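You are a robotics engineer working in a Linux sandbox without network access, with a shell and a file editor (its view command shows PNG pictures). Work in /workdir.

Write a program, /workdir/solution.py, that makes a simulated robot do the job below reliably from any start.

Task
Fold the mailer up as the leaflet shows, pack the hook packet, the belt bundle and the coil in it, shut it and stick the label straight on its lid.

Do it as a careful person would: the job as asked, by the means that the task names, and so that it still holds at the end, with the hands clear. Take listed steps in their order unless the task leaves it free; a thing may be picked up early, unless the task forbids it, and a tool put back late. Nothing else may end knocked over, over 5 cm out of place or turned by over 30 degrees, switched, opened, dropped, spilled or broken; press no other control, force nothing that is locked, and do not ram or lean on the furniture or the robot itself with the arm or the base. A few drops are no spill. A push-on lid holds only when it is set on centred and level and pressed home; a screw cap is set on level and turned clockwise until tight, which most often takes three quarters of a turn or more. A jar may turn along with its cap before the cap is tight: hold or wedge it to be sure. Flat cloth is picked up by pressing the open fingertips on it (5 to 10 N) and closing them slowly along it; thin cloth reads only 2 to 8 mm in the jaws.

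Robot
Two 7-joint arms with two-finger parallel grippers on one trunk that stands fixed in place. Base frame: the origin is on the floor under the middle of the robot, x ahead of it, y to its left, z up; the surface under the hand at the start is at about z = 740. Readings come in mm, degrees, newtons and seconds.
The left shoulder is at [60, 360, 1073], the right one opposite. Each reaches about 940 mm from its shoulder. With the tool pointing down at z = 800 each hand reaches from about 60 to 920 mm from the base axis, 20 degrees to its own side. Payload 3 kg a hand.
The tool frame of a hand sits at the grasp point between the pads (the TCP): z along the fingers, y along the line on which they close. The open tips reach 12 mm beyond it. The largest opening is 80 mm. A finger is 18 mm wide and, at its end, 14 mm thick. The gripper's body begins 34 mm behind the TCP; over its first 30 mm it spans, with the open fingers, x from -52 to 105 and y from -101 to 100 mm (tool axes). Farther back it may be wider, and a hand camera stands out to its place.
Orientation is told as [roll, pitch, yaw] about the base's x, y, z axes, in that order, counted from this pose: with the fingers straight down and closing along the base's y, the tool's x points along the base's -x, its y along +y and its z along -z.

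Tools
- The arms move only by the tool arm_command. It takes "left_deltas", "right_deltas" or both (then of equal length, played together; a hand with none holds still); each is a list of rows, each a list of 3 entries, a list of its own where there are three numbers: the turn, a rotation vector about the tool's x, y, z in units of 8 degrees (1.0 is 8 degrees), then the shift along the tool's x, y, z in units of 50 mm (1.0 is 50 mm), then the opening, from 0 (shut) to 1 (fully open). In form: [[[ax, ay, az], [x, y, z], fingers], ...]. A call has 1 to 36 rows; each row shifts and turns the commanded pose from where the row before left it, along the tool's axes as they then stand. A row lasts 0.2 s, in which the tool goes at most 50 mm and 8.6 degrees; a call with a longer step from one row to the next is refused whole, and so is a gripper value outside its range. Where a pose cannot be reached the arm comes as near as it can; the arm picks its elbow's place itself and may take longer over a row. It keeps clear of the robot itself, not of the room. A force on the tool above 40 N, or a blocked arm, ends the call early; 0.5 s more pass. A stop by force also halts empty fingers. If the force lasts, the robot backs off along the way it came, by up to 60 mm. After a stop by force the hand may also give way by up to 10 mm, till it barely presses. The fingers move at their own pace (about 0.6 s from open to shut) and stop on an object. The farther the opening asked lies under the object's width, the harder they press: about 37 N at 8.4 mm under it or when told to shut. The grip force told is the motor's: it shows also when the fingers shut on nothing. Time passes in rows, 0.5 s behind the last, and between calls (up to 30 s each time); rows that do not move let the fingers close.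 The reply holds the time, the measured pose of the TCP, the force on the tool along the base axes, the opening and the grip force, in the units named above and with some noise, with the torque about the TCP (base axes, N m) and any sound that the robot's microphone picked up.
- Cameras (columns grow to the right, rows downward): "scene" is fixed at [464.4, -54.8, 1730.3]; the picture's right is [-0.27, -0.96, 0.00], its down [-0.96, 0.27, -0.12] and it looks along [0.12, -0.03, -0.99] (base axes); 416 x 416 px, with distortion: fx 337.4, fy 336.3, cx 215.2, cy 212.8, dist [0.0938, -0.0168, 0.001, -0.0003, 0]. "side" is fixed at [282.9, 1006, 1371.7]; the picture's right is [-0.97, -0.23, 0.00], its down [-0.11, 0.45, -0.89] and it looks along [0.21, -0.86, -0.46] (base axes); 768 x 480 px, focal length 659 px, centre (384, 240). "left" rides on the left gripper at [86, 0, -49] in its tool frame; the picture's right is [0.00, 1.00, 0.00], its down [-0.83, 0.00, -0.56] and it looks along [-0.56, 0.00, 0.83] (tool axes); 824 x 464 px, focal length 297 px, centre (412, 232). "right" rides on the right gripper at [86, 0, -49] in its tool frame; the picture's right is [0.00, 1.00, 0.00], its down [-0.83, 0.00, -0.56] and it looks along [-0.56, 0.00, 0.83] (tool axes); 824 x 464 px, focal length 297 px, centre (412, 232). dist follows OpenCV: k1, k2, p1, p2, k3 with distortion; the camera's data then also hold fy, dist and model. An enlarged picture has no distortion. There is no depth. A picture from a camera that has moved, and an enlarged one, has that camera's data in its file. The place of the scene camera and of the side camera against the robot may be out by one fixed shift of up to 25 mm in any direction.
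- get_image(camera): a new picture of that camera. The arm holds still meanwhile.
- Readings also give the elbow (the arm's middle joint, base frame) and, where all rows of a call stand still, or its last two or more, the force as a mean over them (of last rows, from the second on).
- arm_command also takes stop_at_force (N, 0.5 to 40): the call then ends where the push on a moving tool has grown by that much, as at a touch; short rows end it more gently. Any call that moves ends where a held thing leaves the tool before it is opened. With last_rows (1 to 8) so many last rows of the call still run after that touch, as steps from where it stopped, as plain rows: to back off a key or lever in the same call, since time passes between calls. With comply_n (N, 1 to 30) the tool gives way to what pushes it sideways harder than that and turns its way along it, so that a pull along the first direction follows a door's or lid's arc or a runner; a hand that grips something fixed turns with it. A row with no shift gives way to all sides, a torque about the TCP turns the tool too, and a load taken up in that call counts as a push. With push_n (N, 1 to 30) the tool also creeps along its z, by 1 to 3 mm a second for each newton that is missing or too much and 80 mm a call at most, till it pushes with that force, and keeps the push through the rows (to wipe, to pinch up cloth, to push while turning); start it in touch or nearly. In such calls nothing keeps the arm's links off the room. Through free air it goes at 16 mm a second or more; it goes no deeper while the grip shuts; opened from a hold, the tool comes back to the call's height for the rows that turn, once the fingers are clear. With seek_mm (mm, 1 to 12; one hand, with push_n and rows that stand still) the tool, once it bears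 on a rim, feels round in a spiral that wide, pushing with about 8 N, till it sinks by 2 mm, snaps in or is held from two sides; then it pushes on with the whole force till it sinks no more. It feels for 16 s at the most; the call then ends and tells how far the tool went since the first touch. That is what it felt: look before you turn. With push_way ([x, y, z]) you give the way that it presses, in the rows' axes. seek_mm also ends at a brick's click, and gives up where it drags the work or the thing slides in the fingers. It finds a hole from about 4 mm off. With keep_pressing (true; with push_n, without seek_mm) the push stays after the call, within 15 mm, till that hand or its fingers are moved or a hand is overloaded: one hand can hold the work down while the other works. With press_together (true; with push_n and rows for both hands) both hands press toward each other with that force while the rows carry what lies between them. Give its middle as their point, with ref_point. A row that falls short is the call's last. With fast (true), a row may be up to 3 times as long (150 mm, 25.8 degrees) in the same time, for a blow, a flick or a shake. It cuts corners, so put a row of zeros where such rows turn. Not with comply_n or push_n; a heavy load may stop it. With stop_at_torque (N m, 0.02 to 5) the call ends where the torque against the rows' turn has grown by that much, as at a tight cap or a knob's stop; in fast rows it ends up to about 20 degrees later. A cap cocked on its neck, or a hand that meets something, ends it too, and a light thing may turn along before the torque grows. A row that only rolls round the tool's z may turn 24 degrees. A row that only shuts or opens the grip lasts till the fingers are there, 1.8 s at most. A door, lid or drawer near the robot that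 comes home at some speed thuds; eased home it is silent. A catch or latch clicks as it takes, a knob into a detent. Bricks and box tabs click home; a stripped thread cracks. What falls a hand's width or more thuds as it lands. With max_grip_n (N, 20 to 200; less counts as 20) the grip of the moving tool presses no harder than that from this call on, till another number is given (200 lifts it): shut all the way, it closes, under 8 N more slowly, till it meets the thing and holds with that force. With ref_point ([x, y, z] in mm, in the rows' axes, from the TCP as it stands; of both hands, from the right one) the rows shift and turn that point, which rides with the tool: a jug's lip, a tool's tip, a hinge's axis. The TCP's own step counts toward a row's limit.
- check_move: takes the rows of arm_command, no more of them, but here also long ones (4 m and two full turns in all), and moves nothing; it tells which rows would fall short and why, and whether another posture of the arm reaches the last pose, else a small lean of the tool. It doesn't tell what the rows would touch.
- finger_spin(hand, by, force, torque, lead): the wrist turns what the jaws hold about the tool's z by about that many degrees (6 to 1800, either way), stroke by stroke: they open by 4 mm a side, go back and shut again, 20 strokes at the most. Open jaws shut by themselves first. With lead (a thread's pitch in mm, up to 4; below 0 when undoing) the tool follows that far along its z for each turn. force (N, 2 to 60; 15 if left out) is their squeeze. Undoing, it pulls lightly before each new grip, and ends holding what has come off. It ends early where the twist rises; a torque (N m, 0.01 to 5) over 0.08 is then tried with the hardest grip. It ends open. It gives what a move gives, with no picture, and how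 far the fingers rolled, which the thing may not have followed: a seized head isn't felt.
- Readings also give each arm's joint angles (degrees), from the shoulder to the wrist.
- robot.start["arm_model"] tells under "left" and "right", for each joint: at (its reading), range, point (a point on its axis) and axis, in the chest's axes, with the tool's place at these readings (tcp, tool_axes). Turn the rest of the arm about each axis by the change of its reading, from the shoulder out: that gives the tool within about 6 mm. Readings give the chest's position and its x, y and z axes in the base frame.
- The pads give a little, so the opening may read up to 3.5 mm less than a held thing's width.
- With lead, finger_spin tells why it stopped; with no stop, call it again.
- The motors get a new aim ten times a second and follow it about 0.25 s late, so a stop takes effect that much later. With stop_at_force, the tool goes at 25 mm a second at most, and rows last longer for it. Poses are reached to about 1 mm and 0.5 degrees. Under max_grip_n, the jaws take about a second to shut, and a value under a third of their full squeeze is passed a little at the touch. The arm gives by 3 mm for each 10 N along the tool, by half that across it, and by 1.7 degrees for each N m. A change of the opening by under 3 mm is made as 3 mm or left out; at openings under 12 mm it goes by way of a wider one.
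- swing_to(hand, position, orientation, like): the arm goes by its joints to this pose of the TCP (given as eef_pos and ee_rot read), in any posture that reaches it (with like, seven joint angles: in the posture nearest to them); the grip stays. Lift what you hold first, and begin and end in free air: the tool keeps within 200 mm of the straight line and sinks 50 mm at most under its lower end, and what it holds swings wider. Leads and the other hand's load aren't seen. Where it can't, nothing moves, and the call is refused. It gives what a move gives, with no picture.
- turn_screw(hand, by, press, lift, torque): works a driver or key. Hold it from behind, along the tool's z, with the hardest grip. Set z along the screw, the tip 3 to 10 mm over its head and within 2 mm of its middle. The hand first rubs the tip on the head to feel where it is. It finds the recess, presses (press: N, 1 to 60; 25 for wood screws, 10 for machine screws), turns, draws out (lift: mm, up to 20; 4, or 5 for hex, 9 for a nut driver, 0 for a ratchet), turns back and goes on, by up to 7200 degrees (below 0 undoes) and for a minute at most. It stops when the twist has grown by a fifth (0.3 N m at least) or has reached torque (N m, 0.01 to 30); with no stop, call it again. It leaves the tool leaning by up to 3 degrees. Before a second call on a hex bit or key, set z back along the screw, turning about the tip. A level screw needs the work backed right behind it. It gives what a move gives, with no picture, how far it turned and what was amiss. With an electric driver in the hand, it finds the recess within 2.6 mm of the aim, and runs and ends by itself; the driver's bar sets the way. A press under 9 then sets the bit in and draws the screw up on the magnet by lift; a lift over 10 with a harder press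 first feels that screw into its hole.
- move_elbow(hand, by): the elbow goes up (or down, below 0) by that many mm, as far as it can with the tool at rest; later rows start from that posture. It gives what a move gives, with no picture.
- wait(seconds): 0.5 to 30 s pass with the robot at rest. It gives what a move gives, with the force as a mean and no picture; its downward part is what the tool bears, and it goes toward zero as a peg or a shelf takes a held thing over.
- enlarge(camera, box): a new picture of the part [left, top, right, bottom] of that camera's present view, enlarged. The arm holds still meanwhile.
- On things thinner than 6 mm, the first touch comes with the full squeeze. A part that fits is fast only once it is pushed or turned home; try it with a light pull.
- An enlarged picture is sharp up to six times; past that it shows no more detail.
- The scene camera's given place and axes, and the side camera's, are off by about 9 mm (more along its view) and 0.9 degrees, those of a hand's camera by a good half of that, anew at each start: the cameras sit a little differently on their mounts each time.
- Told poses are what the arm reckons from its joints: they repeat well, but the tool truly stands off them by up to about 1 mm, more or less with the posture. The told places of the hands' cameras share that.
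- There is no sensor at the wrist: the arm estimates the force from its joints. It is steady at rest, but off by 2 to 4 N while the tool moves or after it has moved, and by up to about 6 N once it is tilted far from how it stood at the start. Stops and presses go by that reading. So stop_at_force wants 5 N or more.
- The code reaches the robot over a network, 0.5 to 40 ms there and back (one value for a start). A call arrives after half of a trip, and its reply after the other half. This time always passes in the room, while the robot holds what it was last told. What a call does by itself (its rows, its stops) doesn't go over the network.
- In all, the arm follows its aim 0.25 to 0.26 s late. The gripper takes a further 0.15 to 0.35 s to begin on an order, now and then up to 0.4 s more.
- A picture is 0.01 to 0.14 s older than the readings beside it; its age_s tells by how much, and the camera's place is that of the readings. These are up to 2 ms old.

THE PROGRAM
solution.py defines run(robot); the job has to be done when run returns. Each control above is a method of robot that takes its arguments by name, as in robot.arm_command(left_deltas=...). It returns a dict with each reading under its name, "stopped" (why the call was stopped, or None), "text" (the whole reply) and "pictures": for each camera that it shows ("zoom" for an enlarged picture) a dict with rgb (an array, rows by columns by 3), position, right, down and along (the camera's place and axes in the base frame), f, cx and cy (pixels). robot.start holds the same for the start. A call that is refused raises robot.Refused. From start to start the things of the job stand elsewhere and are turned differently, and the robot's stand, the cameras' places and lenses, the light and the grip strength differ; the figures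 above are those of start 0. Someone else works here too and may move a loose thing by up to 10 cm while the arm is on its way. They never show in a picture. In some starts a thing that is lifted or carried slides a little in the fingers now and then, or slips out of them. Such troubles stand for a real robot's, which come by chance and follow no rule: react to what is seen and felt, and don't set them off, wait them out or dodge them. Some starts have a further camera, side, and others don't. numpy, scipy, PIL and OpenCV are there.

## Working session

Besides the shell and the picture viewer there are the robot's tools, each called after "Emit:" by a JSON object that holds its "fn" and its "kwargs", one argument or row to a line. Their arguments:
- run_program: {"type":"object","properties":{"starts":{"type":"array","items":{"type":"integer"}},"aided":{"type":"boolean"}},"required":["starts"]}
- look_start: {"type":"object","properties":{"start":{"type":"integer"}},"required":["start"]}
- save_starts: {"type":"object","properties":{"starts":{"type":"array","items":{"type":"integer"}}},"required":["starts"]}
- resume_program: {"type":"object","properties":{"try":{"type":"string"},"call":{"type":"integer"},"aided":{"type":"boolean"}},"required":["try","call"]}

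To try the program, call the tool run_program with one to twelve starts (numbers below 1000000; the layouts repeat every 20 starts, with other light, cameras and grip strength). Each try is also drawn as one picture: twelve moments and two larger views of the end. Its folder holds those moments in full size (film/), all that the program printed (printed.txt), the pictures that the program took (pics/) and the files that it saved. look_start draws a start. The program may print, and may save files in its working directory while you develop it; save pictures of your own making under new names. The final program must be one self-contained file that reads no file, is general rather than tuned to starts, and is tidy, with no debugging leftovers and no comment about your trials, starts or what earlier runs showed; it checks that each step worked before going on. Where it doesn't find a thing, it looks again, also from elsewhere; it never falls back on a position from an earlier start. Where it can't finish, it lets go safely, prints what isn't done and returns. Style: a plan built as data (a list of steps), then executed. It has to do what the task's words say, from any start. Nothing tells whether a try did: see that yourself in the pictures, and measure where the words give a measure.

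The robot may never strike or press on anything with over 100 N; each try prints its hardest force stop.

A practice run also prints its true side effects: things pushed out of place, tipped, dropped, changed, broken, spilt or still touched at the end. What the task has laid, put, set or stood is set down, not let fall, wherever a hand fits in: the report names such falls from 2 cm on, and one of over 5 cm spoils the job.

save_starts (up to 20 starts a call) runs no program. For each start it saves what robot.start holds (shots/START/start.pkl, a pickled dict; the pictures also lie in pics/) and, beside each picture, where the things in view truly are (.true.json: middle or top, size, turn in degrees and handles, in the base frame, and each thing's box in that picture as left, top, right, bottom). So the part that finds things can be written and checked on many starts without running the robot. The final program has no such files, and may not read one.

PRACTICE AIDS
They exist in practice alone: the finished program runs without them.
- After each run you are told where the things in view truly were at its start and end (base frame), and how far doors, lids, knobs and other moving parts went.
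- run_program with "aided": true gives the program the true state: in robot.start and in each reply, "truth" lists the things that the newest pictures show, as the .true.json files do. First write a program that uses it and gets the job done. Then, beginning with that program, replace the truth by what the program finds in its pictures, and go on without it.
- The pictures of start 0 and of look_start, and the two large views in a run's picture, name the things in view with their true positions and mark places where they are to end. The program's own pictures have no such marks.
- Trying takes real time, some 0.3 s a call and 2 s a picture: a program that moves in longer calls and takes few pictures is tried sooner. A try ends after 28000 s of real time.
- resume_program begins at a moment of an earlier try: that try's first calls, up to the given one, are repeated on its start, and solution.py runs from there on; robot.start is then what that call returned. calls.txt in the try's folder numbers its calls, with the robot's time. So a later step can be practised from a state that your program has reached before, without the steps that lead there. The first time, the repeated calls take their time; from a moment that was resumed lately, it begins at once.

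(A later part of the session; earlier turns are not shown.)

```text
truly, at the start (base frame, mm): mailer middle [570.0, -25.0, 741.0], turned 71.0 degrees; hook packet middle [390.0, 428.0, 748.0], turned 131.0 degrees; mailer inside top [566.0, -24.0, 743.0], turned 71.0 degrees; belt bundle middle [669.0, 289.0, 748.0], turned 164.0 degrees; coil middle [565.0, 273.0, 748.0], turned 50.0 degrees; label middle [572.0, -390.0, 815.0], turned -60.0 degrees; mailer left outer wall middle [525.0, -155.0, 741.0], turned to -0.0 degrees (shut 90.0, open 0.0); mailer left wall top middle [512.0, -191.0, 741.0], turned to 0.0 degrees (shut 90.0, open 0.0); mailer left inner wall middle [500.0, -226.0, 741.0], turned to 0.0 degrees (shut 90.0, open 0.0); mailer left front ear middle [611.0, -171.0, 741.0], turned to -0.0 degrees (shut 90.0, open 0.0); mailer left back ear middle [447.0, -113.0, 741.0], turned to 0.0 degrees (shut 90.0, open 0.0); label feeder middle [605.0, -371.0, 777.0], turned -60.0 degrees; mailer front wall middle [653.0, -54.0, 741.0], turned to 0.0 degrees (shut 90.0, open 0.0); mailer back wall middle [486.0, 4.0, 741.0], turned to -0.0 degrees (shut 90.0, open 0.0); mailer left lid wing middle [366.0, -78.0, 741.0], turned to 0.0 degrees (shut 90.0, open 0.0); mailer right lid wing middle [443.0, 144.0, 741.0], turned to 0.0 degrees (shut 90.0, open 0.0)
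truly, at the end (base frame, mm): mailer middle [450.0, -13.0, 741.0], turned -92.0 degrees; hook packet middle [452.0, -17.0, 751.0], turned 178.0 degrees; mailer inside top [454.0, -13.0, 743.0], turned -92.0 degrees; belt bundle middle [450.0, -66.0, 751.0], turned -151.0 degrees; coil middle [454.0, 39.0, 751.0], turned 93.0 degrees; label middle [594.0, -379.0, 815.0], turned -60.0 degrees; mailer lid middle [450.0, -13.0, 808.0], turned to 91.3 degrees (shut 90.0, open 0.0); mailer right wall top middle [447.0, -113.0, 811.0], turned to 83.2 degrees (shut 90.0, open 0.0); mailer left wall top middle [453.0, 87.0, 811.0], turned to 84.8 degrees (shut 90.0, open 0.0); mailer back wall middle [503.0, -14.0, 776.0], turned to 91.1 degrees (shut 90.0, open 0.0); mailer front wall middle [396.0, -11.0, 776.0], turned to 89.3 degrees (shut 90.0, open 0.0); mailer tuck flap middle [399.0, -11.0, 775.0], turned to 88.3 degrees (shut 90.0, open 0.0); mailer right lid wing middle [449.0, -103.0, 783.0], turned to 94.5 degrees (shut 90.0, open 0.0); mailer left lid wing middle [454.0, 77.0, 783.0], turned to 94.5 degrees (shut 90.0, open 0.0); mailer right inner wall middle [447.0, -109.0, 777.0], turned to 96.2 degrees (shut 90.0, open 0.0); mailer left inner wall middle [453.0, 84.0, 777.0], turned to 94.6 degrees (shut 90.0, open 0.0)
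truly, parts that move: mailer left outer wall turns from 90 (shut) to 0 (open) degrees: -0 at the start, -0.9 to 90.4 on the way, 89.6 at the end; mailer left wall top turns from 90 (shut) to 0 (open) degrees: 0 at the start, 0 to 99.1 on the way, 84.8 at the end; mailer left inner wall turns from 90 (shut) to 0 (open) degrees: 0 at the start, 0 to 109.7 on the way, 94.6 at the end; mailer left front ear turns from 90 (shut) to 0 (open) degrees: -0 at the start, -0 to 162.5 on the way, 89.5 at the end; mailer left back ear turns from 90 (shut) to 0 (open) degrees: 0 at the start, -65.6 to 149.7 on the way, 89.5 at the end; mailer front wall turns from 90 (shut) to 0 (open) degrees: 0 at the start, 0 to 125.6 on the way, 89.3 at the end; mailer back wall turns from 90 (shut) to 0 (open) degrees: -0 at the start, -0.3 to 92.6 on the way, 91.1 at the end; mailer left lid wing turns from 90 (shut) to 0 (open) degrees: 0 at the start, -2.1 to 160.7 on the way, 94.5 at the end
Trouble at 'stick the label on': the label is still on the feeder
Trouble at 'stick the label on': the label is still on the feeder
Trouble at 'stick the label on': the label is still on the feeder
Trouble at 'stick the label on': the label is still on the feeder
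Gave up (the check does not hold). Not done: stick the label on.

start 144: the program ran to its end; ended at 916 s after 362 calls; force stops 0; side effects: none; picture: runs/095_start144/film.png
truly, at the start (base frame, mm): mailer middle [508.0, -65.0, 741.0], turned -109.0 degrees; hook packet middle [455.0, 245.0, 748.0], turned -6.0 degrees; mailer inside top [512.0, -67.0, 743.0], turned -109.0 degrees; belt bundle middle [404.0, 168.0, 748.0], turned -133.0 degrees; coil middle [605.0, 316.0, 748.0], turned 142.0 degrees; label middle [683.0, -401.0, 815.0], turned -91.0 degrees; mailer right lid wing middle [637.0, -233.0, 741.0], turned to 0.0 degrees (shut 90.0, open 0.0); mailer right back ear middle [551.0, -211.0, 741.0], turned to 0.0 degrees (shut 90.0, open 0.0); mailer lid middle [674.0, -121.0, 741.0], turned to -0.0 degrees (shut 90.0, open 0.0); mailer back wall middle [592.0, -94.0, 741.0], turned to -0.0 degrees (shut 90.0, open 0.0); mailer left inner wall middle [576.0, 137.0, 741.0], turned to 0.0 degrees (shut 90.0, open 0.0); mailer tuck flap middle [753.0, -148.0, 741.0], turned to -0.0 degrees (shut 90.0, open 0.0); label feeder middle [721.0, -402.0, 777.0], turned -91.0 degrees; mailer right outer wall middle [464.0, -196.0, 741.0], turned to -0.0 degrees (shut 90.0, open 0.0); mailer right wall top middle [452.0, -232.0, 741.0], turned to 0.0 degrees (shut 90.0, open 0.0); mailer left wall top middle [564.0, 101.0, 741.0], turned to 0.0 degrees (shut 90.0, open 0.0)
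truly, at the end (base frame, mm): mailer middle [459.0, -14.0, 741.0], turned -93.0 degrees; hook packet middle [460.0, -18.0, 751.0], turned -3.0 degrees; mailer inside top [463.0, -14.0, 743.0], turned -93.0 degrees; belt bundle middle [455.0, -68.0, 751.0], turned -89.0 degrees; coil middle [462.0, 38.0, 751.0], turned -175.0 degrees; label middle [457.0, -34.0, 810.0], turned -93.0 degrees; mailer lid middle [459.0, -14.0, 808.0], turned to 91.5 degrees (shut 90.0, open 0.0); mailer right wall top middle [454.0, -114.0, 811.0], turned to 83.5 degrees (shut 90.0, open 0.0); mailer left wall top middle [464.0, 86.0, 811.0], turned to 85.8 degrees (shut 90.0, open 0.0); mailer back wall middle [512.0, -17.0, 776.0], turned to 91.0 degrees (shut 90.0, open 0.0); mailer right lid wing middle [456.0, -104.0, 783.0], turned to 94.2 degrees (shut 90.0, open 0.0); mailer front wall middle [404.0, -11.0, 776.0], turned to 89.3 degrees (shut 90.0, open 0.0); mailer tuck flap middle [407.0, -11.0, 775.0], turned to 88.1 degrees (shut 90.0, open 0.0); mailer right inner wall middle [454.0, -110.0, 777.0], turned to 95.9 degrees (shut 90.0, open 0.0); mailer right outer wall middle [453.0, -117.0, 776.0], turned to 89.6 degrees (shut 90.0, open 0.0); mailer right front ear middle [423.0, -113.0, 775.0], turned to 89.5 degrees (shut 90.0, open 0.0)
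truly, parts that move: mailer right lid wing turns from 90 (shut) to 0 (open) degrees: 0 at the start, -0.7 to 160.7 on the way, 94.2 at the end; mailer right back ear turns from 90 (shut) to 0 (open) degrees: 0 at the start, -63.5 to 151.1 on the way, 89.5 at the end; mailer lid turns from 90 (shut) to 0 (open) degrees: -0 at the start, -41 to 91.5 on the way, 91.5 at the end; mailer back wall turns from 90 (shut) to 0 (open) degrees: -0 at the start, -0.7 to 92.6 on the way, 91 at the end; mailer left inner wall turns from 90 (shut) to 0 (open) degrees: 0 at the start, 0 to 109.9 on the way, 93.6 at the end; mailer tuck flap turns from 90 (shut) to 0 (open) degrees: -0 at the start, -0.9 to 126.9 on the way, 88.1 at the end; mailer right outer wall turns from 90 (shut) to 0 (open) degrees: -0 at the start, -4.4 to 90.4 on the way, 89.6 at the end; mailer right wall top turns from 90 (shut) to 0 (open) degrees: 0 at the start, -0.7 to 99.1 on the way, 83.5 at the end
The mailer is folded, packed, shut and labelled.

start 145: the program ran to its end; ended at 940 s after 371 calls; force stops 0; side effects: none; picture: runs/095_start145/film.png
truly, at the start (base frame, mm): mailer middle [474.0, -111.0, 741.0], turned -86.0 degrees; hook packet middle [418.0, 236.0, 748.0], turned -163.0 degrees; mailer inside top [478.0, -111.0, 743.0], turned -86.0 degrees; belt bundle middle [637.0, 129.0, 748.0], turned 68.0 degrees; coil middle [380.0, 138.0, 748.0], turned -50.0 degrees; label middle [549.0, -457.0, 815.0], turned -66.0 degrees; mailer right outer wall middle [484.0, -249.0, 741.0], turned to -0.0 degrees (shut 90.0, open 0.0); mailer right wall top middle [487.0, -286.0, 741.0], turned to 0.0 degrees (shut 90.0, open 0.0); mailer right back ear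 middle [570.0, -228.0, 741.0], turned to 0.0 degrees (shut 90.0, open 0.0); mailer right inner wall middle [490.0, -323.0, 741.0], turned to 0.0 degrees (shut 90.0, open 0.0); mailer right front ear middle [396.0, -241.0, 741.0], turned to -0.0 degrees (shut 90.0, open 0.0); mailer back wall middle [563.0, -105.0, 741.0], turned to -0.0 degrees (shut 90.0, open 0.0); mailer right lid wing middle [657.0, -215.0, 741.0], turned to 0.0 degrees (shut 90.0, open 0.0); label feeder middle [584.0, -442.0, 777.0], turned -66.0 degrees; mailer front wall middle [386.0, -117.0, 741.0], turned to 0.0 degrees (shut 90.0, open 0.0); mailer left inner wall middle [459.0, 102.0, 741.0], turned to 0.0 degrees (shut 90.0, open 0.0)
truly, at the end (base frame, mm): mailer middle [461.0, -13.0, 741.0], turned -91.0 degrees; hook packet middle [464.0, -15.0, 751.0], turned 179.0 degrees; mailer inside top [465.0, -13.0, 743.0], turned -91.0 degrees; belt bundle middle [462.0, -69.0, 751.0], turned 112.0 degrees; coil middle [467.0, 39.0, 751.0], turned -8.0 degrees; label middle [460.0, -33.0, 810.0], turned -91.0 degrees; mailer lid middle [461.0, -13.0, 808.0], turned to 91.5 degrees (shut 90.0, open 0.0); mailer right wall top middle [458.0, -113.0, 811.0], turned to 84.2 degrees (shut 90.0, open 0.0); mailer left wall top middle [463.0, 87.0, 811.0], turned to 85.8 degrees (shut 90.0, open 0.0); mailer right lid wing middle [460.0, -104.0, 783.0], turned to 93.7 degrees (shut 90.0, open 0.0); mailer back wall middle [514.0, -15.0, 776.0], turned to 91.0 degrees (shut 90.0, open 0.0); mailer front wall middle [406.0, -12.0, 776.0], turned to 89.4 degrees (shut 90.0, open 0.0); mailer tuck flap middle [409.0, -12.0, 775.0], turned to 88.1 degrees (shut 90.0, open 0.0); mailer right inner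 wall middle [458.0, -110.0, 777.0], turned to 95.2 degrees (shut 90.0, open 0.0); mailer right outer wall middle [458.0, -117.0, 776.0], turned to 89.6 degrees (shut 90.0, open 0.0); mailer right front ear middle [428.0, -113.0, 775.0], turned to 89.5 degrees (shut 90.0, open 0.0)
truly, parts that move: mailer right outer wall turns from 90 (shut) to 0 (open) degrees: -0 at the start, -2.7 to 90.4 on the way, 89.6 at the end; mailer right wall top turns from 90 (shut) to 0 (open) degrees: 0 at the start, -0.6 to 99.1 on the way, 84.2 at the end; mailer right back ear turns from 90 (shut) to 0 (open) degrees: 0 at the start, -68.2 to 149.6 on the way, 89.5 at the end; mailer right inner wall turns from 90 (shut) to 0 (open) degrees: 0 at the start, 0 to 110.1 on the way, 95.2 at the end; mailer right front ear turns from 90 (shut) to 0 (open) degrees: -0 at the start, -0 to 163.6 on the way, 89.5 at the end; mailer back wall turns from 90 (shut) to 0 (open) degrees: -0 at the start, -1.1 to 92.6 on the way, 91 at the end; mailer right lid wing turns from 90 (shut) to 0 (open) degrees: 0 at the start, 0 to 159.6 on the way, 93.7 at the end; mailer front wall turns from 90 (shut) to 0 (open) degrees: 0 at the start, 0 to 127.2 on the way, 89.4 at the end
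The mailer is folded, packed, shut and labelled.

start 146: the program ran to its end; ended at 1003 s after 402 calls; force stops 0; side effects: none; picture: runs/095_start146/film.png
truly, at the start (base frame, mm): mailer middle [482.0, -62.0, 741.0], turned -152.0 degrees; hook packet middle [523.0, 196.0, 748.0], turned -39.0 degrees; mailer inside top [484.0, -66.0, 743.0], turned -152.0 degrees; belt bundle middle [402.0, 309.0, 748.0], turned -65.0 degrees; coil middle [346.0, 213.0, 748.0], turned 23.0 degrees; label middle [484.0, -450.0, 815.0], turned -63.0 degrees; mailer lid middle [563.0, -218.0, 741.0], turned to -0.0 degrees (shut 90.0, open 0.0); mailer tuck flap middle [602.0, -291.0, 741.0], turned to -0.0 degrees (shut 90.0, open 0.0); label feeder middle [518.0, -433.0, 777.0], turned -63.0 degrees; mailer right lid wing middle [459.0, -272.0, 741.0], turned to 0.0 degrees (shut 90.0, open 0.0); mailer back wall middle [523.0, -141.0, 741.0], turned to -0.0 degrees (shut 90.0, open 0.0); mailer left lid wing middle [667.0, -163.0, 741.0], turned to 0.0 degrees (shut 90.0, open 0.0); mailer right back ear middle [413.0, -197.0, 741.0], turned to 0.0 degrees (shut 90.0, open 0.0); mailer left front ear middle [551.0, 72.0, 741.0], turned to -0.0 degrees (shut 90.0, open 0.0); mailer left back ear middle [632.0, -82.0, 741.0], turned to 0.0 degrees (shut 90.0, open 0.0); mailer front wall middle [441.0, 16.0, 741.0], turned to 0.0 degrees (shut 90.0, open 0.0)
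truly, at the end (base frame, mm): mailer middle [468.0, -15.0, 741.0], turned -91.0 degrees; hook packet middle [468.0, -16.0, 751.0], turned 0.0 degrees; mailer inside top [472.0, -15.0, 743.0], turned -91.0 degrees; belt bundle middle [469.0, -71.0, 751.0], turned -19.0 degrees; coil middle [469.0, 38.0, 751.0], turned 68.0 degrees; label middle [466.0, -36.0, 810.0], turned -90.0 degrees; mailer lid middle [468.0, -15.0, 808.0], turned to 91.5 degrees (shut 90.0, open 0.0); mailer right wall top middle [467.0, -115.0, 811.0], turned to 83.4 degrees (shut 90.0, open 0.0); mailer left wall top middle [469.0, 85.0, 811.0], turned to 82.5 degrees (shut 90.0, open 0.0); mailer right lid wing middle [469.0, -106.0, 783.0], turned to 92.9 degrees (shut 90.0, open 0.0); mailer back wall middle [521.0, -16.0, 776.0], turned to 91.0 degrees (shut 90.0, open 0.0); mailer front wall middle [414.0, -15.0, 776.0], turned to 89.3 degrees (shut 90.0, open 0.0); mailer tuck flap middle [417.0, -15.0, 775.0], turned to 88.1 degrees (shut 90.0, open 0.0); mailer right inner wall middle [467.0, -112.0, 777.0], turned to 96.0 degrees (shut 90.0, open 0.0); mailer right outer wall middle [467.0, -119.0, 776.0], turned to 89.6 degrees (shut 90.0, open 0.0); mailer right front ear middle [436.0, -115.0, 775.0], turned to 89.5 degrees (shut 90.0, open 0.0)
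truly, parts that move: mailer lid turns from 90 (shut) to 0 (open) degrees: -0 at the start, -42.4 to 91.5 on the way, 91.5 at the end; mailer tuck flap turns from 90 (shut) to 0 (open) degrees: -0 at the start, -1 to 125.3 on the way, 88.1 at the end; mailer right lid wing turns from 90 (shut) to 0 (open) degrees: 0 at the start, 0 to 158.2 on the way, 92.9 at the end; mailer back wall turns from 90 (shut) to 0 (open) degrees: -0 at the start, -0.6 to 91.8 on the way, 91 at the end; mailer left lid wing turns from 90 (shut) to 0 (open) degrees: 0 at the start, -1.4 to 160.3 on the way, 94.2 at the end; mailer right back ear turns from 90 (shut) to 0 (open) degrees: 0 at the start, -68.2 to 147 on the way, 89.5 at the end; mailer left front ear turns from 90 (shut) to 0 (open) degrees: -0 at the start, -0 to 160.7 on the way, 89.5 at the end; mailer left back ear turns from 90 (shut) to 0 (open) degrees: 0 at the start, -68.2 to 148.1 on the way, 89.5 at the end
The mailer is folded, packed, shut and labelled.

start 147: the program ran to its end; ended at 978 s after 392 calls; force stops 0; side effects: none; picture: runs/095_start147/film.png
truly, at the start (base frame, mm): mailer middle [653.0, -45.0, 741.0], turned 113.0 degrees; hook packet middle [442.0, 185.0, 748.0], turned -47.0 degrees; mailer inside top [650.0, -47.0, 743.0], turned 113.0 degrees; belt bundle middle [582.0, 383.0, 748.0], turned 8.0 degrees; coil middle [428.0, 304.0, 748.0], turned -32.0 degrees; label middle [710.0, -361.0, 815.0], turned -85.0 degrees; mailer left back ear middle [621.0, -193.0, 741.0], turned to 0.0 degrees (shut 90.0, open 0.0); mailer left outer wall middle [707.0, -173.0, 741.0], turned to -0.0 degrees (shut 90.0, open 0.0); mailer left wall top middle [721.0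, -208.0, 741.0], turned to 0.0 degrees (shut 90.0, open 0.0); mailer left inner wall middle [736.0, -242.0, 741.0], turned to 0.0 degrees (shut 90.0, open 0.0); mailer left lid wing middle [537.0, -222.0, 741.0], turned to 0.0 degrees (shut 90.0, open 0.0); label feeder middle [748.0, -357.0, 777.0], turned -85.0 degrees; mailer back wall middle [572.0, -80.0, 741.0], turned to -0.0 degrees (shut 90.0, open 0.0); mailer left front ear middle [782.0, -126.0, 741.0], turned to -0.0 degrees (shut 90.0, open 0.0); mailer lid middle [492.0, -113.0, 741.0], turned to -0.0 degrees (shut 90.0, open 0.0); mailer front wall middle [735.0, -11.0, 741.0], turned to 0.0 degrees (shut 90.0, open 0.0)
truly, at the end (base frame, mm): mailer middle [448.0, -12.0, 741.0], turned -92.0 degrees; hook packet middle [453.0, -14.0, 751.0], turned -1.0 degrees; mailer inside top [452.0, -12.0, 743.0], turned -92.0 degrees; belt bundle middle [451.0, -69.0, 751.0], turned 53.0 degrees; coil middle [452.0, 41.0, 751.0], turned 11.0 degrees; label middle [448.0, -31.0, 810.0], turned -92.0 degrees; mailer lid middle [449.0, -12.0, 808.0], turned to 91.4 degrees (shut 90.0, open 0.0); mailer right wall top middle [444.0, -112.0, 811.0], turned to 82.3 degrees (shut 90.0, open 0.0); mailer left wall top middle [452.0, 88.0, 811.0], turned to 84.6 degrees (shut 90.0, open 0.0); mailer back wall middle [502.0, -14.0, 776.0], turned to 91.0 degrees (shut 90.0, open 0.0); mailer right lid wing middle [447.0, -102.0, 783.0], turned to 93.4 degrees (shut 90.0, open 0.0); mailer tuck flap middle [397.0, -10.0, 775.0], turned to 88.3 degrees (shut 90.0, open 0.0); mailer front wall middle [394.0, -10.0, 776.0], turned to 89.3 degrees (shut 90.0, open 0.0); mailer right inner wall middle [445.0, -108.0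, 777.0], turned to 97.1 degrees (shut 90.0, open 0.0); mailer right outer wall middle [444.0, -115.0, 776.0], turned to 89.6 degrees (shut 90.0, open 0.0); mailer right front ear middle [414.0, -111.0, 775.0], turned to 89.5 degrees (shut 90.0, open 0.0)
truly, parts that move: mailer left back ear turns from 90 (shut) to 0 (open) degrees: 0 at the start, -65.7 to 147.7 on the way, 89.5 at the end; mailer left outer wall turns from 90 (shut) to 0 (open) degrees: -0 at the start, -0.4 to 90.3 on the way, 89.6 at the end; mailer left wall top turns from 90 (shut) to 0 (open) degrees: 0 at the start, 0 to 99.1 on the way, 84.6 at the end; mailer left inner wall turns from 90 (shut) to 0 (open) degrees: 0 at the start, 0 to 107.8 on the way, 94.7 at the end; mailer left lid wing turns from 90 (shut) to 0 (open) degrees: 0 at the start, -1.6 to 161.2 on the way, 94.6 at the end; mailer back wall turns from 90 (shut) to 0 (open) degrees: -0 at the start, -1.3 to 92.6 on the way, 91 at the end; mailer left front ear turns from 90 (shut) to 0 (open) degrees: -0 at the start, -0.1 to 161.9 on the way, 89.5 at the end; mailer lid turns from 90 (shut) to 0 (open) degrees: -0 at the start, -42.7 to 91.5 on the way, 91.4 at the end
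The mailer is folded, packed, shut and labelled.

start 148: the program ran to its end; ended at 961 s after 370 calls; force stops 0; side effects: none; picture: runs/095_start148/film.png
truly, at the start (base frame, mm): mailer middle [526.0, -183.0, 741.0], turned 89.0 degrees; hook packet middle [310.0, 326.0, 748.0], turned -56.0 degrees; mailer inside top [522.0, -183.0, 743.0], turned 89.0 degrees; belt bundle middle [483.0, 300.0, 748.0], turned 152.0 degrees; coil middle [404.0, 148.0, 748.0], turned 119.0 degrees; label middle [392.0, -501.0, 815.0], turned -114.0 degrees; mailer left outer wall middle [523.0, -321.0, 741.0], turned to -0.0 degrees (shut 90.0, open 0.0); mailer left front ear middle [610.0, -308.0, 741.0], turned to -0.0 degrees (shut 90.0, open 0.0); mailer right inner wall middle [531.0, 30.0, 741.0], turned to 0.0 degrees (shut 90.0, open 0.0); mailer left wall top middle [522.0, -358.0, 741.0], turned to 0.0 degrees (shut 90.0, open 0.0); mailer front wall middle [614.0, -185.0, 741.0], turned to 0.0 degrees (shut 90.0, open 0.0); mailer left back ear middle [436.0, -305.0, 741.0], turned to 0.0 degrees (shut 90.0, open 0.0); mailer back wall middle [437.0, -181.0, 741.0], turned to -0.0 degrees (shut 90.0, open 0.0); mailer left inner wall middle [521.0, -396.0, 741.0], turned to 0.0 degrees (shut 90.0, open 0.0); mailer right wall top middle [530.0, -7.0, 741.0], turned to 0.0 degrees (shut 90.0, open 0.0); mailer right front ear middle [616.0, -61.0, 741.0], turned to -0.0 degrees (shut 90.0, open 0.0)
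truly, at the end (base frame, mm): mailer middle [454.0, -11.0, 741.0], turned -94.0 degrees; hook packet middle [454.0, -13.0, 751.0], turned -3.0 degrees; mailer inside top [458.0, -11.0, 743.0], turned -94.0 degrees; belt bundle middle [449.0, -67.0, 751.0], turned -166.0 degrees; coil middle [457.0, 39.0, 751.0], turned 162.0 degrees; label middle [451.0, -32.0, 810.0], turned -94.0 degrees; mailer lid middle [454.0, -11.0, 808.0], turned to 91.5 degrees (shut 90.0, open 0.0); mailer right wall top middle [447.0, -111.0, 811.0], turned to 83.1 degrees (shut 90.0, open 0.0); mailer left wall top middle [460.0, 89.0, 811.0], turned to 86.9 degrees (shut 90.0, open 0.0); mailer right lid wing middle [450.0, -101.0, 783.0], turned to 94.5 degrees (shut 90.0, open 0.0); mailer front wall middle [399.0, -8.0, 776.0], turned to 89.3 degrees (shut 90.0, open 0.0); mailer back wall middle [507.0, -15.0, 776.0], turned to 91.0 degrees (shut 90.0, open 0.0); mailer tuck flap middle [402.0, -8.0, 775.0], turned to 88.1 degrees (shut 90.0, open 0.0); mailer right inner wall middle [448.0, -107.0, 777.0], turned to 96.3 degrees (shut 90.0, open 0.0); mailer right outer wall middle [447.0, -115.0, 776.0], turned to 89.6 degrees (shut 90.0, open 0.0); mailer right front ear middle [417.0, -109.0, 775.0], turned to 89.5 degrees (shut 90.0, open 0.0)
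truly, parts that move: mailer left outer wall turns from 90 (shut) to 0 (open) degrees: -0 at the start, -0.7 to 90.3 on the way, 89.6 at the end; mailer left front ear turns from 90 (shut) to 0 (open) degrees: -0 at the start, -0.5 to 163.4 on the way, 89.5 at the end; mailer right inner wall turns from 90 (shut) to 0 (open) degrees: 0 at the start, 0 to 109.5 on the way, 96.3 at the end; mailer left wall top turns from 90 (shut) to 0 (open) degrees: 0 at the start, 0 to 99 on the way, 86.9 at the end; mailer front wall turns from 90 (shut) to 0 (open) degrees: 0 at the start, 0 to 127.6 on the way, 89.3 at the end; mailer left back ear turns from 90 (shut) to 0 (open) degrees: 0 at the start, -67.3 to 145.6 on the way, 89.5 at the end; mailer back wall turns from 90 (shut) to 0 (open) degrees: -0 at the start, -0.7 to 92.6 on the way, 91 at the end; mailer left inner wall turns from 90 (shut) to 0 (open) degrees: 0 at the start, 0 to 104.6 on the way, 92.5 at the end
The mailer is folded, packed, shut and labelled.

start 149: the program ran to its end; ended at 978 s after 389 calls; force stops 0; side effects: none; picture: runs/095_start149/film.png
truly, at the start (base frame, mm): mailer middle [485.0, 62.0, 741.0], turned -72.0 degrees; hook packet middle [374.0, 372.0, 748.0], turned -75.0 degrees; mailer inside top [489.0, 63.0, 743.0], turned -72.0 degrees; belt bundle middle [371.0, 476.0, 748.0], turned 135.0 degrees; coil middle [577.0, 380.0, 748.0], turned -95.0 degrees; label middle [460.0, -316.0, 815.0], turned -93.0 degrees; mailer right back ear middle [607.0, -28.0, 741.0], turned to 0.0 degrees (shut 90.0, open 0.0); mailer right lid wing middle [688.0, 6.0, 741.0], turned to 0.0 degrees (shut 90.0, open 0.0); mailer right outer wall middle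 [528.0, -69.0, 741.0], turned to -0.0 degrees (shut 90.0, open 0.0); mailer back wall middle [569.0, 90.0, 741.0], turned to -0.0 degrees (shut 90.0, open 0.0); mailer right wall top middle [540.0, -105.0, 741.0], turned to 0.0 degrees (shut 90.0, open 0.0); mailer lid middle [651.0, 117.0, 741.0], turned to -0.0 degrees (shut 90.0, open 0.0); mailer right inner wall middle [552.0, -140.0, 741.0], turned to 0.0 degrees (shut 90.0, open 0.0); mailer left inner wall middle [417.0, 264.0, 741.0], turned to 0.0 degrees (shut 90.0, open 0.0); mailer tuck flap middle [730.0, 144.0, 741.0], turned to -0.0 degrees (shut 90.0, open 0.0); mailer right front ear middle [441.0, -83.0, 741.0], turned to -0.0 degrees (shut 90.0, open 0.0)
truly, at the end (base frame, mm): mailer middle [452.0, -12.0, 741.0], turned -92.0 degrees; hook packet middle [455.0, -14.0, 751.0], turned -1.0 degrees; mailer inside top [456.0, -12.0, 743.0], turned -92.0 degrees; belt bundle middle [453.0, -67.0, 751.0], turned 180.0 degrees; coil middle [454.0, 41.0, 751.0], turned -52.0 degrees; label middle [454.0, -32.0, 810.0], turned -92.0 degrees; mailer lid middle [452.0, -12.0, 808.0], turned to 91.5 degrees (shut 90.0, open 0.0); mailer right wall top middle [449.0, -112.0, 811.0], turned to 81.7 degrees (shut 90.0, open 0.0); mailer left wall top middle [454.0, 88.0, 811.0], turned to 83.5 degrees (shut 90.0, open 0.0); mailer back wall middle [505.0, -13.0, 776.0], turned to 91.0 degrees (shut 90.0, open 0.0); mailer right lid wing middle [451.0, -102.0, 783.0], turned to 93.5 degrees (shut 90.0, open 0.0); mailer front wall middle [397.0, -10.0, 776.0], turned to 89.3 degrees (shut 90.0, open 0.0); mailer tuck flap middle [400.0, -11.0, 775.0], turned to 88.1 degrees (shut 90.0, open 0.0); mailer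 right inner wall middle [449.0, -108.0, 778.0], turned to 97.6 degrees (shut 90.0, open 0.0); mailer right outer wall middle [449.0, -115.0, 776.0], turned to 89.7 degrees (shut 90.0, open 0.0); mailer right back ear middle [478.0, -113.0, 774.0], turned to 89.5 degrees (shut 90.0, open 0.0)
truly, parts that move: mailer right back ear turns from 90 (shut) to 0 (open) degrees: 0 at the start, -61.9 to 147.3 on the way, 89.5 at the end; mailer right lid wing turns from 90 (shut) to 0 (open) degrees: 0 at the start, 0 to 158.9 on the way, 93.5 at the end; mailer right outer wall turns from 90 (shut) to 0 (open) degrees: -0 at the start, -4.6 to 90.4 on the way, 89.7 at the end; mailer back wall turns from 90 (shut) to 0 (open) degrees: -0 at the start, -0.4 to 92.6 on the way, 91 at the end; mailer right wall top turns from 90 (shut) to 0 (open) degrees: 0 at the start, -0.6 to 99.2 on the way, 81.7 at the end; mailer lid turns from 90 (shut) to 0 (open) degrees: -0 at the start, -43 to 91.5 on the way, 91.5 at the end; mailer right inner wall turns from 90 (shut) to 0 (open) degrees: 0 at the start, 0 to 109.6 on the way, 97.6 at the end; mailer left inner wall turns from 90 (shut) to 0 (open) degrees: 0 at the start, 0 to 108 on the way, 96 at the end
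The mailer is folded, packed, shut and labelled.

start 150: the program ran to its end; ended at 981 s after 385 calls; force stops 0; side effects: none; picture: runs/095_start150/film.png
truly, at the start (base frame, mm): mailer middle [541.0, -161.0, 741.0], turned 5.0 degrees; hook packet middle [505.0, 267.0, 748.0], turned -61.0 degrees; mailer inside top [541.0, -157.0, 743.0], turned 5.0 degrees; belt bundle middle [293.0, 121.0, 748.0], turned 52.0 degrees; coil middle [406.0, 184.0, 748.0], turned 161.0 degrees; label middle [561.0, -390.0, 815.0], turned -116.0 degrees; mailer tuck flap middle [517.0, 97.0, 741.0], turned to -0.0 degrees (shut 90.0, open 0.0); mailer lid middle [525.0, 14.0, 741.0], turned to -0.0 degrees (shut 90.0, open 0.0); mailer right lid wing middle [642.0, 24.0, 741.0], turned to 0.0 degrees (shut 90.0, open 0.0); mailer left lid wing middle [408.0, 3.0, 741.0], turned to 0.0 degrees (shut 90.0, open 0.0); label feeder middle [595.0, -407.0, 777.0], turned -116.0 degrees; mailer back wall middle [533.0, -73.0, 741.0], turned to -0.0 degrees (shut 90.0, open 0.0); mailer front wall middle [549.0, -249.0, 741.0], turned to 0.0 degrees (shut 90.0, open 0.0); mailer right front ear middle [673.0, -236.0, 741.0], turned to -0.0 degrees (shut 90.0, open 0.0); mailer right back ear middle [657.0, -63.0, 741.0], turned to 0.0 degrees (shut 90.0, open 0.0); mailer left back ear middle [410.0, -86.0, 741.0], turned to 0.0 degrees (shut 90.0, open 0.0)
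truly, at the end (base frame, mm): mailer middle [456.0, -14.0, 741.0], turned -92.0 degrees; hook packet middle [456.0, -19.0, 751.0], turned -2.0 degrees; mailer inside top [460.0, -14.0, 743.0], turned -92.0 degrees; belt bundle middle [454.0, -73.0, 751.0], turned 97.0 degrees; coil middle [457.0, 39.0, 751.0], turned -155.0 degrees; label middle [454.0, -35.0, 810.0], turned -92.0 degrees; mailer lid middle [456.0, -14.0, 808.0], turned to 91.5 degrees (shut 90.0, open 0.0); mailer right wall top middle [452.0, -114.0, 811.0], turned to 83.2 degrees (shut 90.0, open 0.0); mailer left wall top middle [460.0, 86.0, 811.0], turned to 86.9 degrees (shut 90.0, open 0.0); mailer right lid wing middle [454.0, -104.0, 783.0], turned to 93.9 degrees (shut 90.0, open 0.0); mailer back wall middle [509.0, -16.0, 776.0], turned to 91.0 degrees (shut 90.0, open 0.0); mailer front wall middle [401.0, -12.0, 776.0], turned to 89.3 degrees (shut 90.0, open 0.0); mailer tuck flap middle [404.0, -12.0, 775.0], turned to 88.2 degrees (shut 90.0, open 0.0); mailer right inner wall middle [452.0, -110.0, 777.0], turned to 96.1 degrees (shut 90.0, open 0.0); mailer right outer wall middle [452.0, -118.0, 776.0], turned to 89.6 degrees (shut 90.0, open 0.0); mailer right front ear middle [421.0, -113.0, 775.0], turned to 89.5 degrees (shut 90.0, open 0.0)
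truly, parts that move: mailer tuck flap turns from 90 (shut) to 0 (open) degrees: -0 at the start, -0.6 to 129.2 on the way, 88.2 at the end; mailer lid turns from 90 (shut) to 0 (open) degrees: -0 at the start, -42.5 to 91.5 on the way, 91.5 at the end; mailer right lid wing turns from 90 (shut) to 0 (open) degrees: 0 at the start, 0 to 160.1 on the way, 93.9 at the end; mailer left lid wing turns from 90 (shut) to 0 (open) degrees: 0 at the start, -1.6 to 158.8 on the way, 93.4 at the end; mailer back wall turns from 90 (shut) to 0 (open) degrees: -0 at the start, -0.7 to 91.3 on the way, 91 at the end; mailer front wall turns from 90 (shut) to 0 (open) degrees: 0 at the start, 0 to 126.5 on the way, 89.3 at the end; mailer right front ear turns from 90 (shut) to 0 (open) degrees: -0 at the start, -0.2 to 161.6 on the way, 89.5 at the end; mailer right back ear turns from 90 (shut) to 0 (open) degrees: 0 at the start, -66 to 147.9 on the way, 89.5 at the end
The mailer is folded, packed, shut and labelled.

start 151: the program ran to its end; ended at 945 s after 370 calls; force stops 0; side effects: none; picture: runs/095_start151/film.png
truly, at the start (base frame, mm): mailer middle [454.0, 48.0, 741.0], turned -94.0 degrees; hook packet middle [637.0, 293.0, 748.0], turned -105.0 degrees; mailer inside top [458.0, 48.0, 743.0], turned -94.0 degrees; belt bundle middle [368.0, 273.0, 748.0], turned -110.0 degrees; coil middle [513.0, 370.0, 748.0], turned -172.0 degrees; label middle [586.0, -205.0, 815.0], turned -79.0 degrees; mailer right front ear middle [359.0, -69.0, 741.0], turned to -0.0 degrees (shut 90.0, open 0.0); mailer right outer wall middle [445.0, -90.0, 741.0], turned to -0.0 degrees (shut 90.0, open 0.0); mailer right wall top middle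 [442.0, -127.0, 741.0], turned to 0.0 degrees (shut 90.0, open 0.0); mailer front wall middle [366.0, 54.0, 741.0], turned to 0.0 degrees (shut 90.0, open 0.0); mailer right inner wall middle [440.0, -164.0, 741.0], turned to 0.0 degrees (shut 90.0, open 0.0); mailer right back ear middle [533.0, -81.0, 741.0], turned to 0.0 degrees (shut 90.0, open 0.0); mailer left inner wall middle [469.0, 261.0, 741.0], turned to 0.0 degrees (shut 90.0, open 0.0); mailer back wall middle [543.0, 42.0, 741.0], turned to -0.0 degrees (shut 90.0, open 0.0); mailer left wall top middle [467.0, 224.0, 741.0], turned to 0.0 degrees (shut 90.0, open 0.0); mailer right lid wing middle [621.0, -81.0, 741.0], turned to 0.0 degrees (shut 90.0, open 0.0)
truly, at the end (base frame, mm): mailer middle [458.0, 46.0, 741.0], turned -92.0 degrees; hook packet middle [460.0, 45.0, 751.0], turned -1.0 degrees; mailer inside top [462.0, 46.0, 743.0], turned -92.0 degrees; belt bundle middle [460.0, -10.0, 751.0], turned -60.0 degrees; coil middle [458.0, 101.0, 751.0], turned -125.0 degrees; label middle [457.0, 28.0, 810.0], turned -92.0 degrees; mailer lid middle [458.0, 46.0, 808.0], turned to 91.5 degrees (shut 90.0, open 0.0); mailer right wall top middle [455.0, -54.0, 811.0], turned to 82.9 degrees (shut 90.0, open 0.0); mailer left wall top middle [461.0, 146.0, 811.0], turned to 85.9 degrees (shut 90.0, open 0.0); mailer back wall middle [511.0, 45.0, 776.0], turned to 91.0 degrees (shut 90.0, open 0.0); mailer right lid wing middle [457.0, -44.0, 783.0], turned to 93.4 degrees (shut 90.0, open 0.0); mailer front wall middle [403.0, 48.0, 776.0], turned to 89.3 degrees (shut 90.0, open 0.0); mailer tuck flap middle [406.0, 48.0, 775.0], turned to 88.1 degrees (shut 90.0, open 0.0); mailer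 right inner wall middle [455.0, -50.0, 777.0], turned to 96.5 degrees (shut 90.0, open 0.0); mailer right outer wall middle [455.0, -57.0, 776.0], turned to 89.6 degrees (shut 90.0, open 0.0); mailer right front ear middle [424.0, -53.0, 775.0], turned to 89.5 degrees (shut 90.0, open 0.0)
truly, parts that move: mailer right front ear turns from 90 (shut) to 0 (open) degrees: -0 at the start, -0.2 to 165.7 on the way, 89.5 at the end; mailer right outer wall turns from 90 (shut) to 0 (open) degrees: -0 at the start, -8 to 90.4 on the way, 89.6 at the end; mailer right wall top turns from 90 (shut) to 0 (open) degrees: 0 at the start, -0.6 to 99.2 on the way, 82.9 at the end; mailer front wall turns from 90 (shut) to 0 (open) degrees: 0 at the start, 0 to 126.2 on the way, 89.3 at the end; mailer right inner wall turns from 90 (shut) to 0 (open) degrees: 0 at the start, 0 to 110.4 on the way, 96.5 at the end; mailer right back ear turns from 90 (shut) to 0 (open) degrees: 0 at the start, -65 to 146.6 on the way, 89.5 at the end; mailer left inner wall turns from 90 (shut) to 0 (open) degrees: 0 at the start, 0 to 107.6 on the way, 93.5 at the end; mailer back wall turns from 90 (shut) to 0 (open) degrees: -0 at the start, -1.5 to 92.6 on the way, 91 at the end
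The mailer is folded, packed, shut and labelled.
```

```bash
cd /workdir; ls runs/095_start143 runs/095_start143/film; ls runs/095_start143/pics | tail -40; tail -75 runs/095_start143/calls.txt | cut -c1-200
```

```text
runs/095_start143:
calls.txt
film
film.png
pics
printed.txt
solution.py

runs/095_start143/film:
00_0s.png
01_64s.png
02_86s.png
03_143s.png
04_211s.png
05_262s.png
06_363s.png
07_459s.png
08_639s.png
09_879s.png
10_976s.png
11_1090s.png
405_right.json
405_right.png
412_right.json
412_right.png
416_left.json
416_left.png
417_right.json
417_right.png
419_right.json
419_right.png
423_right.json
423_right.png
430_right.json
430_right.png
434_left.json
434_left.png
435_right.json
435_right.png
437_right.json
437_right.png
441_right.json
441_right.png
447_right.json
447_right.png
452_left.json
452_left.png
453_right.json
453_right.png
455_right.json
455_right.png
459_right.json
459_right.png
465_right.json
465_right.png
469_left.json
469_left.png
470_right.json
470_right.png
473_right.json
473_right.png
349 898.6 s wait
350 899.9 s arm_command
351 902.3 s arm_command
352 902.3 s get_image
353 902.4 s get_image
354 905.7 s swing_to
355 907.6 s arm_command
356 909.9 s arm_command
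357 909.9 s get_image
358 918.1 s arm_command
359 923.5 s arm_command
360 926.8 s arm_command
361 929.5 s arm_command
362 932.9 s arm_command
363 932.9 s get_image
364 940.7 s arm_command
365 942.2 s arm_command
366 944.6 s arm_command
367 944.6 s get_image
368 944.7 s get_image
369 949.3 s arm_command
370 949.4 s get_image
371 950.5 s swing_to
372 952.4 s arm_command
373 955.5 s arm_command
374 955.5 s get_image
375 964.5 s arm_command
376 969.8 s arm_command
377 973.1 s arm_command
378 975.6 s arm_command
379 979.0 s arm_command
380 979.0 s get_image
381 986.8 s arm_command
382 988.3 s arm_command
383 990.8 s arm_command
384 990.8 s get_image
385 990.9 s get_image
386 995.5 s arm_command
387 995.5 s get_image
388 996.6 s swing_to
389 998.5 s arm_command
390 1001.7 s arm_command
391 1001.7 s get_image
392 1010.5 s arm_command
393 1015.8 s arm_command
394 1019.1 s arm_command
395 1021.5 s arm_command
396 1024.8 s arm_command
397 1024.8 s get_image
398 1032.6 s arm_command
399 1034.2 s arm_command
400 1036.5 s arm_command
401 1036.5 s get_image
402 1036.6 s get_image
403 1041.3 s arm_command
404 1041.3 s get_image
405 1042.4 s swing_to
406 1044.3 s arm_command
407 1047.5 s arm_command
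408 1047.5 s get_image
409 1056.4 s arm_command
410 1061.8 s arm_command
411 1065.1 s arm_command
412 1067.7 s arm_command
413 1071.0 s arm_command
414 1071.0 s get_image
415 1078.8 s arm_command
416 1080.3 s arm_command
417 1082.6 s arm_command
418 1082.7 s get_image
419 1082.8 s get_image
420 1087.3 s arm_command
421 1087.3 s get_image
422 1088.8 s arm_command
423 1090.4 s arm_command
```

```bash
cd /workdir; sed -n '/^# -.* label/,$p' src/e_steps.py; grep -n "def label" -B2 -A48 src/c_vision.py
```

```text
# ---------------------------------------------------------------- the label

LABEL_PLACE = (20.0, 1.5, BOX_HEIGHT)   # right of the middle of the lid, as on the leaflet
BEND = -15.0         # counted from the label's middle: the line about which its free end bends up
BELOW = 12.0         # the fingertips pinch the free end this far from that line


def label_way(frame, roll, finger, v, z, lean, gap, up=0.0, rows=3):
    """The right hand on the label's middle line, rolled about the line on which its fingers close."""
    way = finger_way(frame, finger, (0, v, z), tool(0, lean, -90), gap, up, rows)
    return replace(way, axes=way.axes @ about_y(roll))


def find_label(job):
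    """The label's frame as seen from close by; if it is not where it was, it is sought from farther off."""
    def seen_from(way):
        return job.eyes.label(job.views({RIGHT: way}), job.edge)

    for _ in range(3):
        before, seen = job.label, seen_from(lookout(job.label, (0, 0, 0), 0, 30, 200))
        if seen and norm(seen.origin - before.origin) < 25:
            return seen
        around = level(*before.origin[:2], 0, LABEL_HEIGHT)
        for camera in (-90, 180, -10):
            seen = seen or seen_from(lookout(around, (0, 0, 0), camera, 20, 340))
        if not seen:
            break
        job.label = seen
    raise Failed("there is no label on the feeder")


def peel_label(job):
    """Bends the label's free end up with one finger, pinches it and peels it off; gives the hand's roll."""
    arms, eyes, label, lean = job.arms, job.eyes, find_label(job), 28
    pinch = (BEND, 0) + (BELOW + TIP) * ray(90 + lean)
    ready = pinch + 8 * ray(180 + lean)
    short = np.clip(job.label_slid - 13, 0, 7)   # keeps the finger off the feeder if less of the label stands out
    roll = min((0, 15, 25, 35, 45), key=lambda roll: cramp(RIGHT, label_way(label, roll, NEAR, -58, 30, lean, 46, TIP)))

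    def way(v, z, gap=46, rows=3):
        return label_way(label, roll, NEAR, v, z, lean, gap, TIP, rows)

    arms.work({RIGHT: [way(-45, 60, rows=1), way(-58, 30, rows=1), Way(rows=2)]})
    arms.work({RIGHT: [way(v - short, z) for v, z in ((-58, 12), (-58, -7), (-44, -7), (-44, 0), (-42.5, 8), (-40, 15))]
                      + [way(-36, 19.5), way(*ready)]})
    arms.work({RIGHT: [way(*ready, gap) for gap in (38, 31, 24, 16)] + [Way(rows=2)]})
    arms.work({RIGHT: [Way(gap=gap, rows=2) for gap in (8, 0)] + [Way(rows=4)]})
    arms.work({RIGHT: [way(-14, 43, 0, 4), way(2, 68, 0, 4), way(30, 120, 0, 6)]})
    left_behind = eyes.label([eyes.view(RIGHT)], job.edge)
    if left_behind and norm(left_behind.origin - label.origin) < 45:
        job.label_slid += label.local(left_behind.origin)[1]
        raise Failed("the label is still on the feeder")
    return roll


def hanging(lid, roll, tilt, lean, above=0, gap=0, rows=3):
    """The hand that holds the label at a tilt, with its far end over the place where it belongs."""
    v, z = (45, above) + (44.5 - BEND) * ray(180 - tilt)
    return label_way(lid, roll, NEAR, v, z, lean, gap, -BELOW, rows)


def lay_label(job, lid, roll):
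    """Sets the label's far end on the lid, swings it down, and holds it there to free the glued finger."""
    arms, way = job.arms, partial(hanging, lid, roll)

    def holding(z, gap, rows):
        return label_way(lid, roll, FAR, BEND + 25, z, -6, gap, rows=rows)

    arms.work({RIGHT: [way(51, 45, 8), Way(rows=2)] + [way(*tilts) for tilts in (
        (51, 45), (40, 45), (30, 42), (20, 30), (10, 12), (2, 0), (-4, -6))] + [Way(rows=3)]})
    lower = arms.bear_down(RIGHT, 3.5).point[2] - way(-4, -6).point[2]
    arms.send({RIGHT: [way(-4, -6, lower, gap, 2) for gap in (0, 8, 16, 24)] + [Way(rows=2)]})
    arms.work({RIGHT: [holding(-4, 24, 6)]})
    arms.work({RIGHT: [holding(-4, gap, 2) for gap in range(28, 68, 4)]})
    arms.travel({RIGHT: [holding(45, 64, 1)]})


def dab_label(job, lid):
    """Presses the label on from end to end."""
    for v in np.linspace(37, -37, 6):
        above, down = (lid.way((0, v, z), tool(-90), 20, rows=rows) for z, rows in ((7, 2), (-6, 6)))
        job.arms.work({RIGHT: [above, down, above]})
    job.arms.travel({RIGHT: [lid.way((0, 0, 100), tool(-90), OPEN)]})


def stick_label(job):
    arms, frame = job.arms, job.mailer.frame
    job.settle(["lid", "flap"])
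    arms.visit({LEFT: lookout(frame, (0, 0, 45), 180, 58, 560)})
    roll = peel_label(job)
    arms.travel({RIGHT: [label_way(frame.moved(240, 0, 0), roll, NEAR, 50, 200, 0, 0)]})
    frame = job.hover(RIGHT, lambda frame: hanging(frame.moved(*LABEL_PLACE), roll, 51, 45, 40, rows=1))
    lid = frame.moved(*LABEL_PLACE)
    lay_label(job, lid, roll)
    dab_label(job, lid)


def look_at_label(job):
    job.look()
    lid = job.mailer.frame.moved(*LABEL_PLACE)
    found = job.eyes.label_on(job.views({RIGHT: lookout(lid, (0, 0, 0), 0, 15, 240)}), lid)
    job.labelled = found is not None and abs(found[2]) < 5
292-        return found
293-
294:    def label(self, views, front):
295-        """The frame of the label on its feeder, the second axis pointing away from its free end."""
296-        light = merged([view.from_above(view.level, BENCH + LABEL_HEIGHT) for view in views])
297-        in_reach = (GRID[..., 0] > front) & (norm(GRID - SHOULDERS[RIGHT][:2]) < 790)
298-        evidence = np.where(in_reach, np.clip((light - 0.6) / 0.25, -1, 1), 0).astype(np.float32)
299-        parts = [([rectangle(30, 45)], 1), ([rectangle(52, 11) + np.array([0, 59])], -1),
300-                 *[([rectangle(10, 25) + np.array([side * 43, 13])], -1) for side in HANDS]]
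301-        *start, agreement = best_match(evidence, parts, range(-180, 180, 6))
302-        values, share = fit_edges(views, [view.level - 0.3 for view in views], LABEL,
303-                                  lambda trial: [level(*trial, LABEL_HEIGHT)], start, [8, 8, 6], (10, 6, 4, 2.5))
304-        return level(*values, LABEL_HEIGHT) if agreement > 0.4 and share > 0.45 else None
305-
306:    def label_on(self, views, lid):
307-        """The label's u, v and turn against a frame on the lid; None if it is not there."""
308-        def place(values):
309-            return [Frame(lid.point((*values[:2], 0)), lid.axes @ about_z(values[2]))]
310-
311-        values, share = fit_edges(views, [1 - view.tint(CARD_COLOUR) for view in views], LABEL, place,
312-                                  np.zeros(3), [8, 8, 6], (12, 8, 4, 2.5))
313-        return values if share > 0.5 else None
314-
315-    def bare(self, views):
316-        """The map of where nothing lies on the bench."""
317-        return np.any([view.from_above(view.shows_bench(), BENCH) > 0.5 for view in views], axis=0)
318-
319-    def front_edge(self, views):
320-        """The x of the bench's edge toward the robot."""
321-        bench = merged([view.from_above(view.shows_bench() | view.shows(CARD_COLOUR), BENCH) for view in views])
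322-        profile = np.nan_to_num(merged(bench.T[abs(GRID[0, :, 1]) < 250]))
323-        gain = np.cumsum(profile - 0.5)
324-        return GRID[np.argmin(gain[:len(gain) // 2]), 0, 0] + CELL / 2
325-
326-    def back_limit(self, views, blank, items):
327-        """The x at which the leaflet's foot begins, told by the brown of its drawings."""
328-        brown = np.uint8(np.any([view.from_above(view.shows(CARD_COLOUR), BENCH) > 0.5 for view in views], axis=0))
329-        for corners, slab in zip(BLANK.corners, blank.slabs()):
330-            cells = (slab.point(corners)[:, :2] - GRID[0, 0]) / CELL
331-            hull = cv2.convexHull(np.round(cells[:, ::-1]).astype(np.int32))
332-            cv2.polylines(cv2.fillConvexPoly(brown, hull, 0), [hull], True, 0, 7)
333-        for frame in items:
334-            brown[norm(GRID - frame.origin[:2]) < 80] = 0
335-        drawn = cv2.morphologyEx(brown, cv2.MORPH_OPEN, np.ones((5, 5), np.uint8)) > 0
336-        return np.min(GRID[drawn & (GRID[..., 0] > 660) & (abs(GRID[..., 1]) < 400), 0], initial=GRID[-1, 0, 0]) - 30
```

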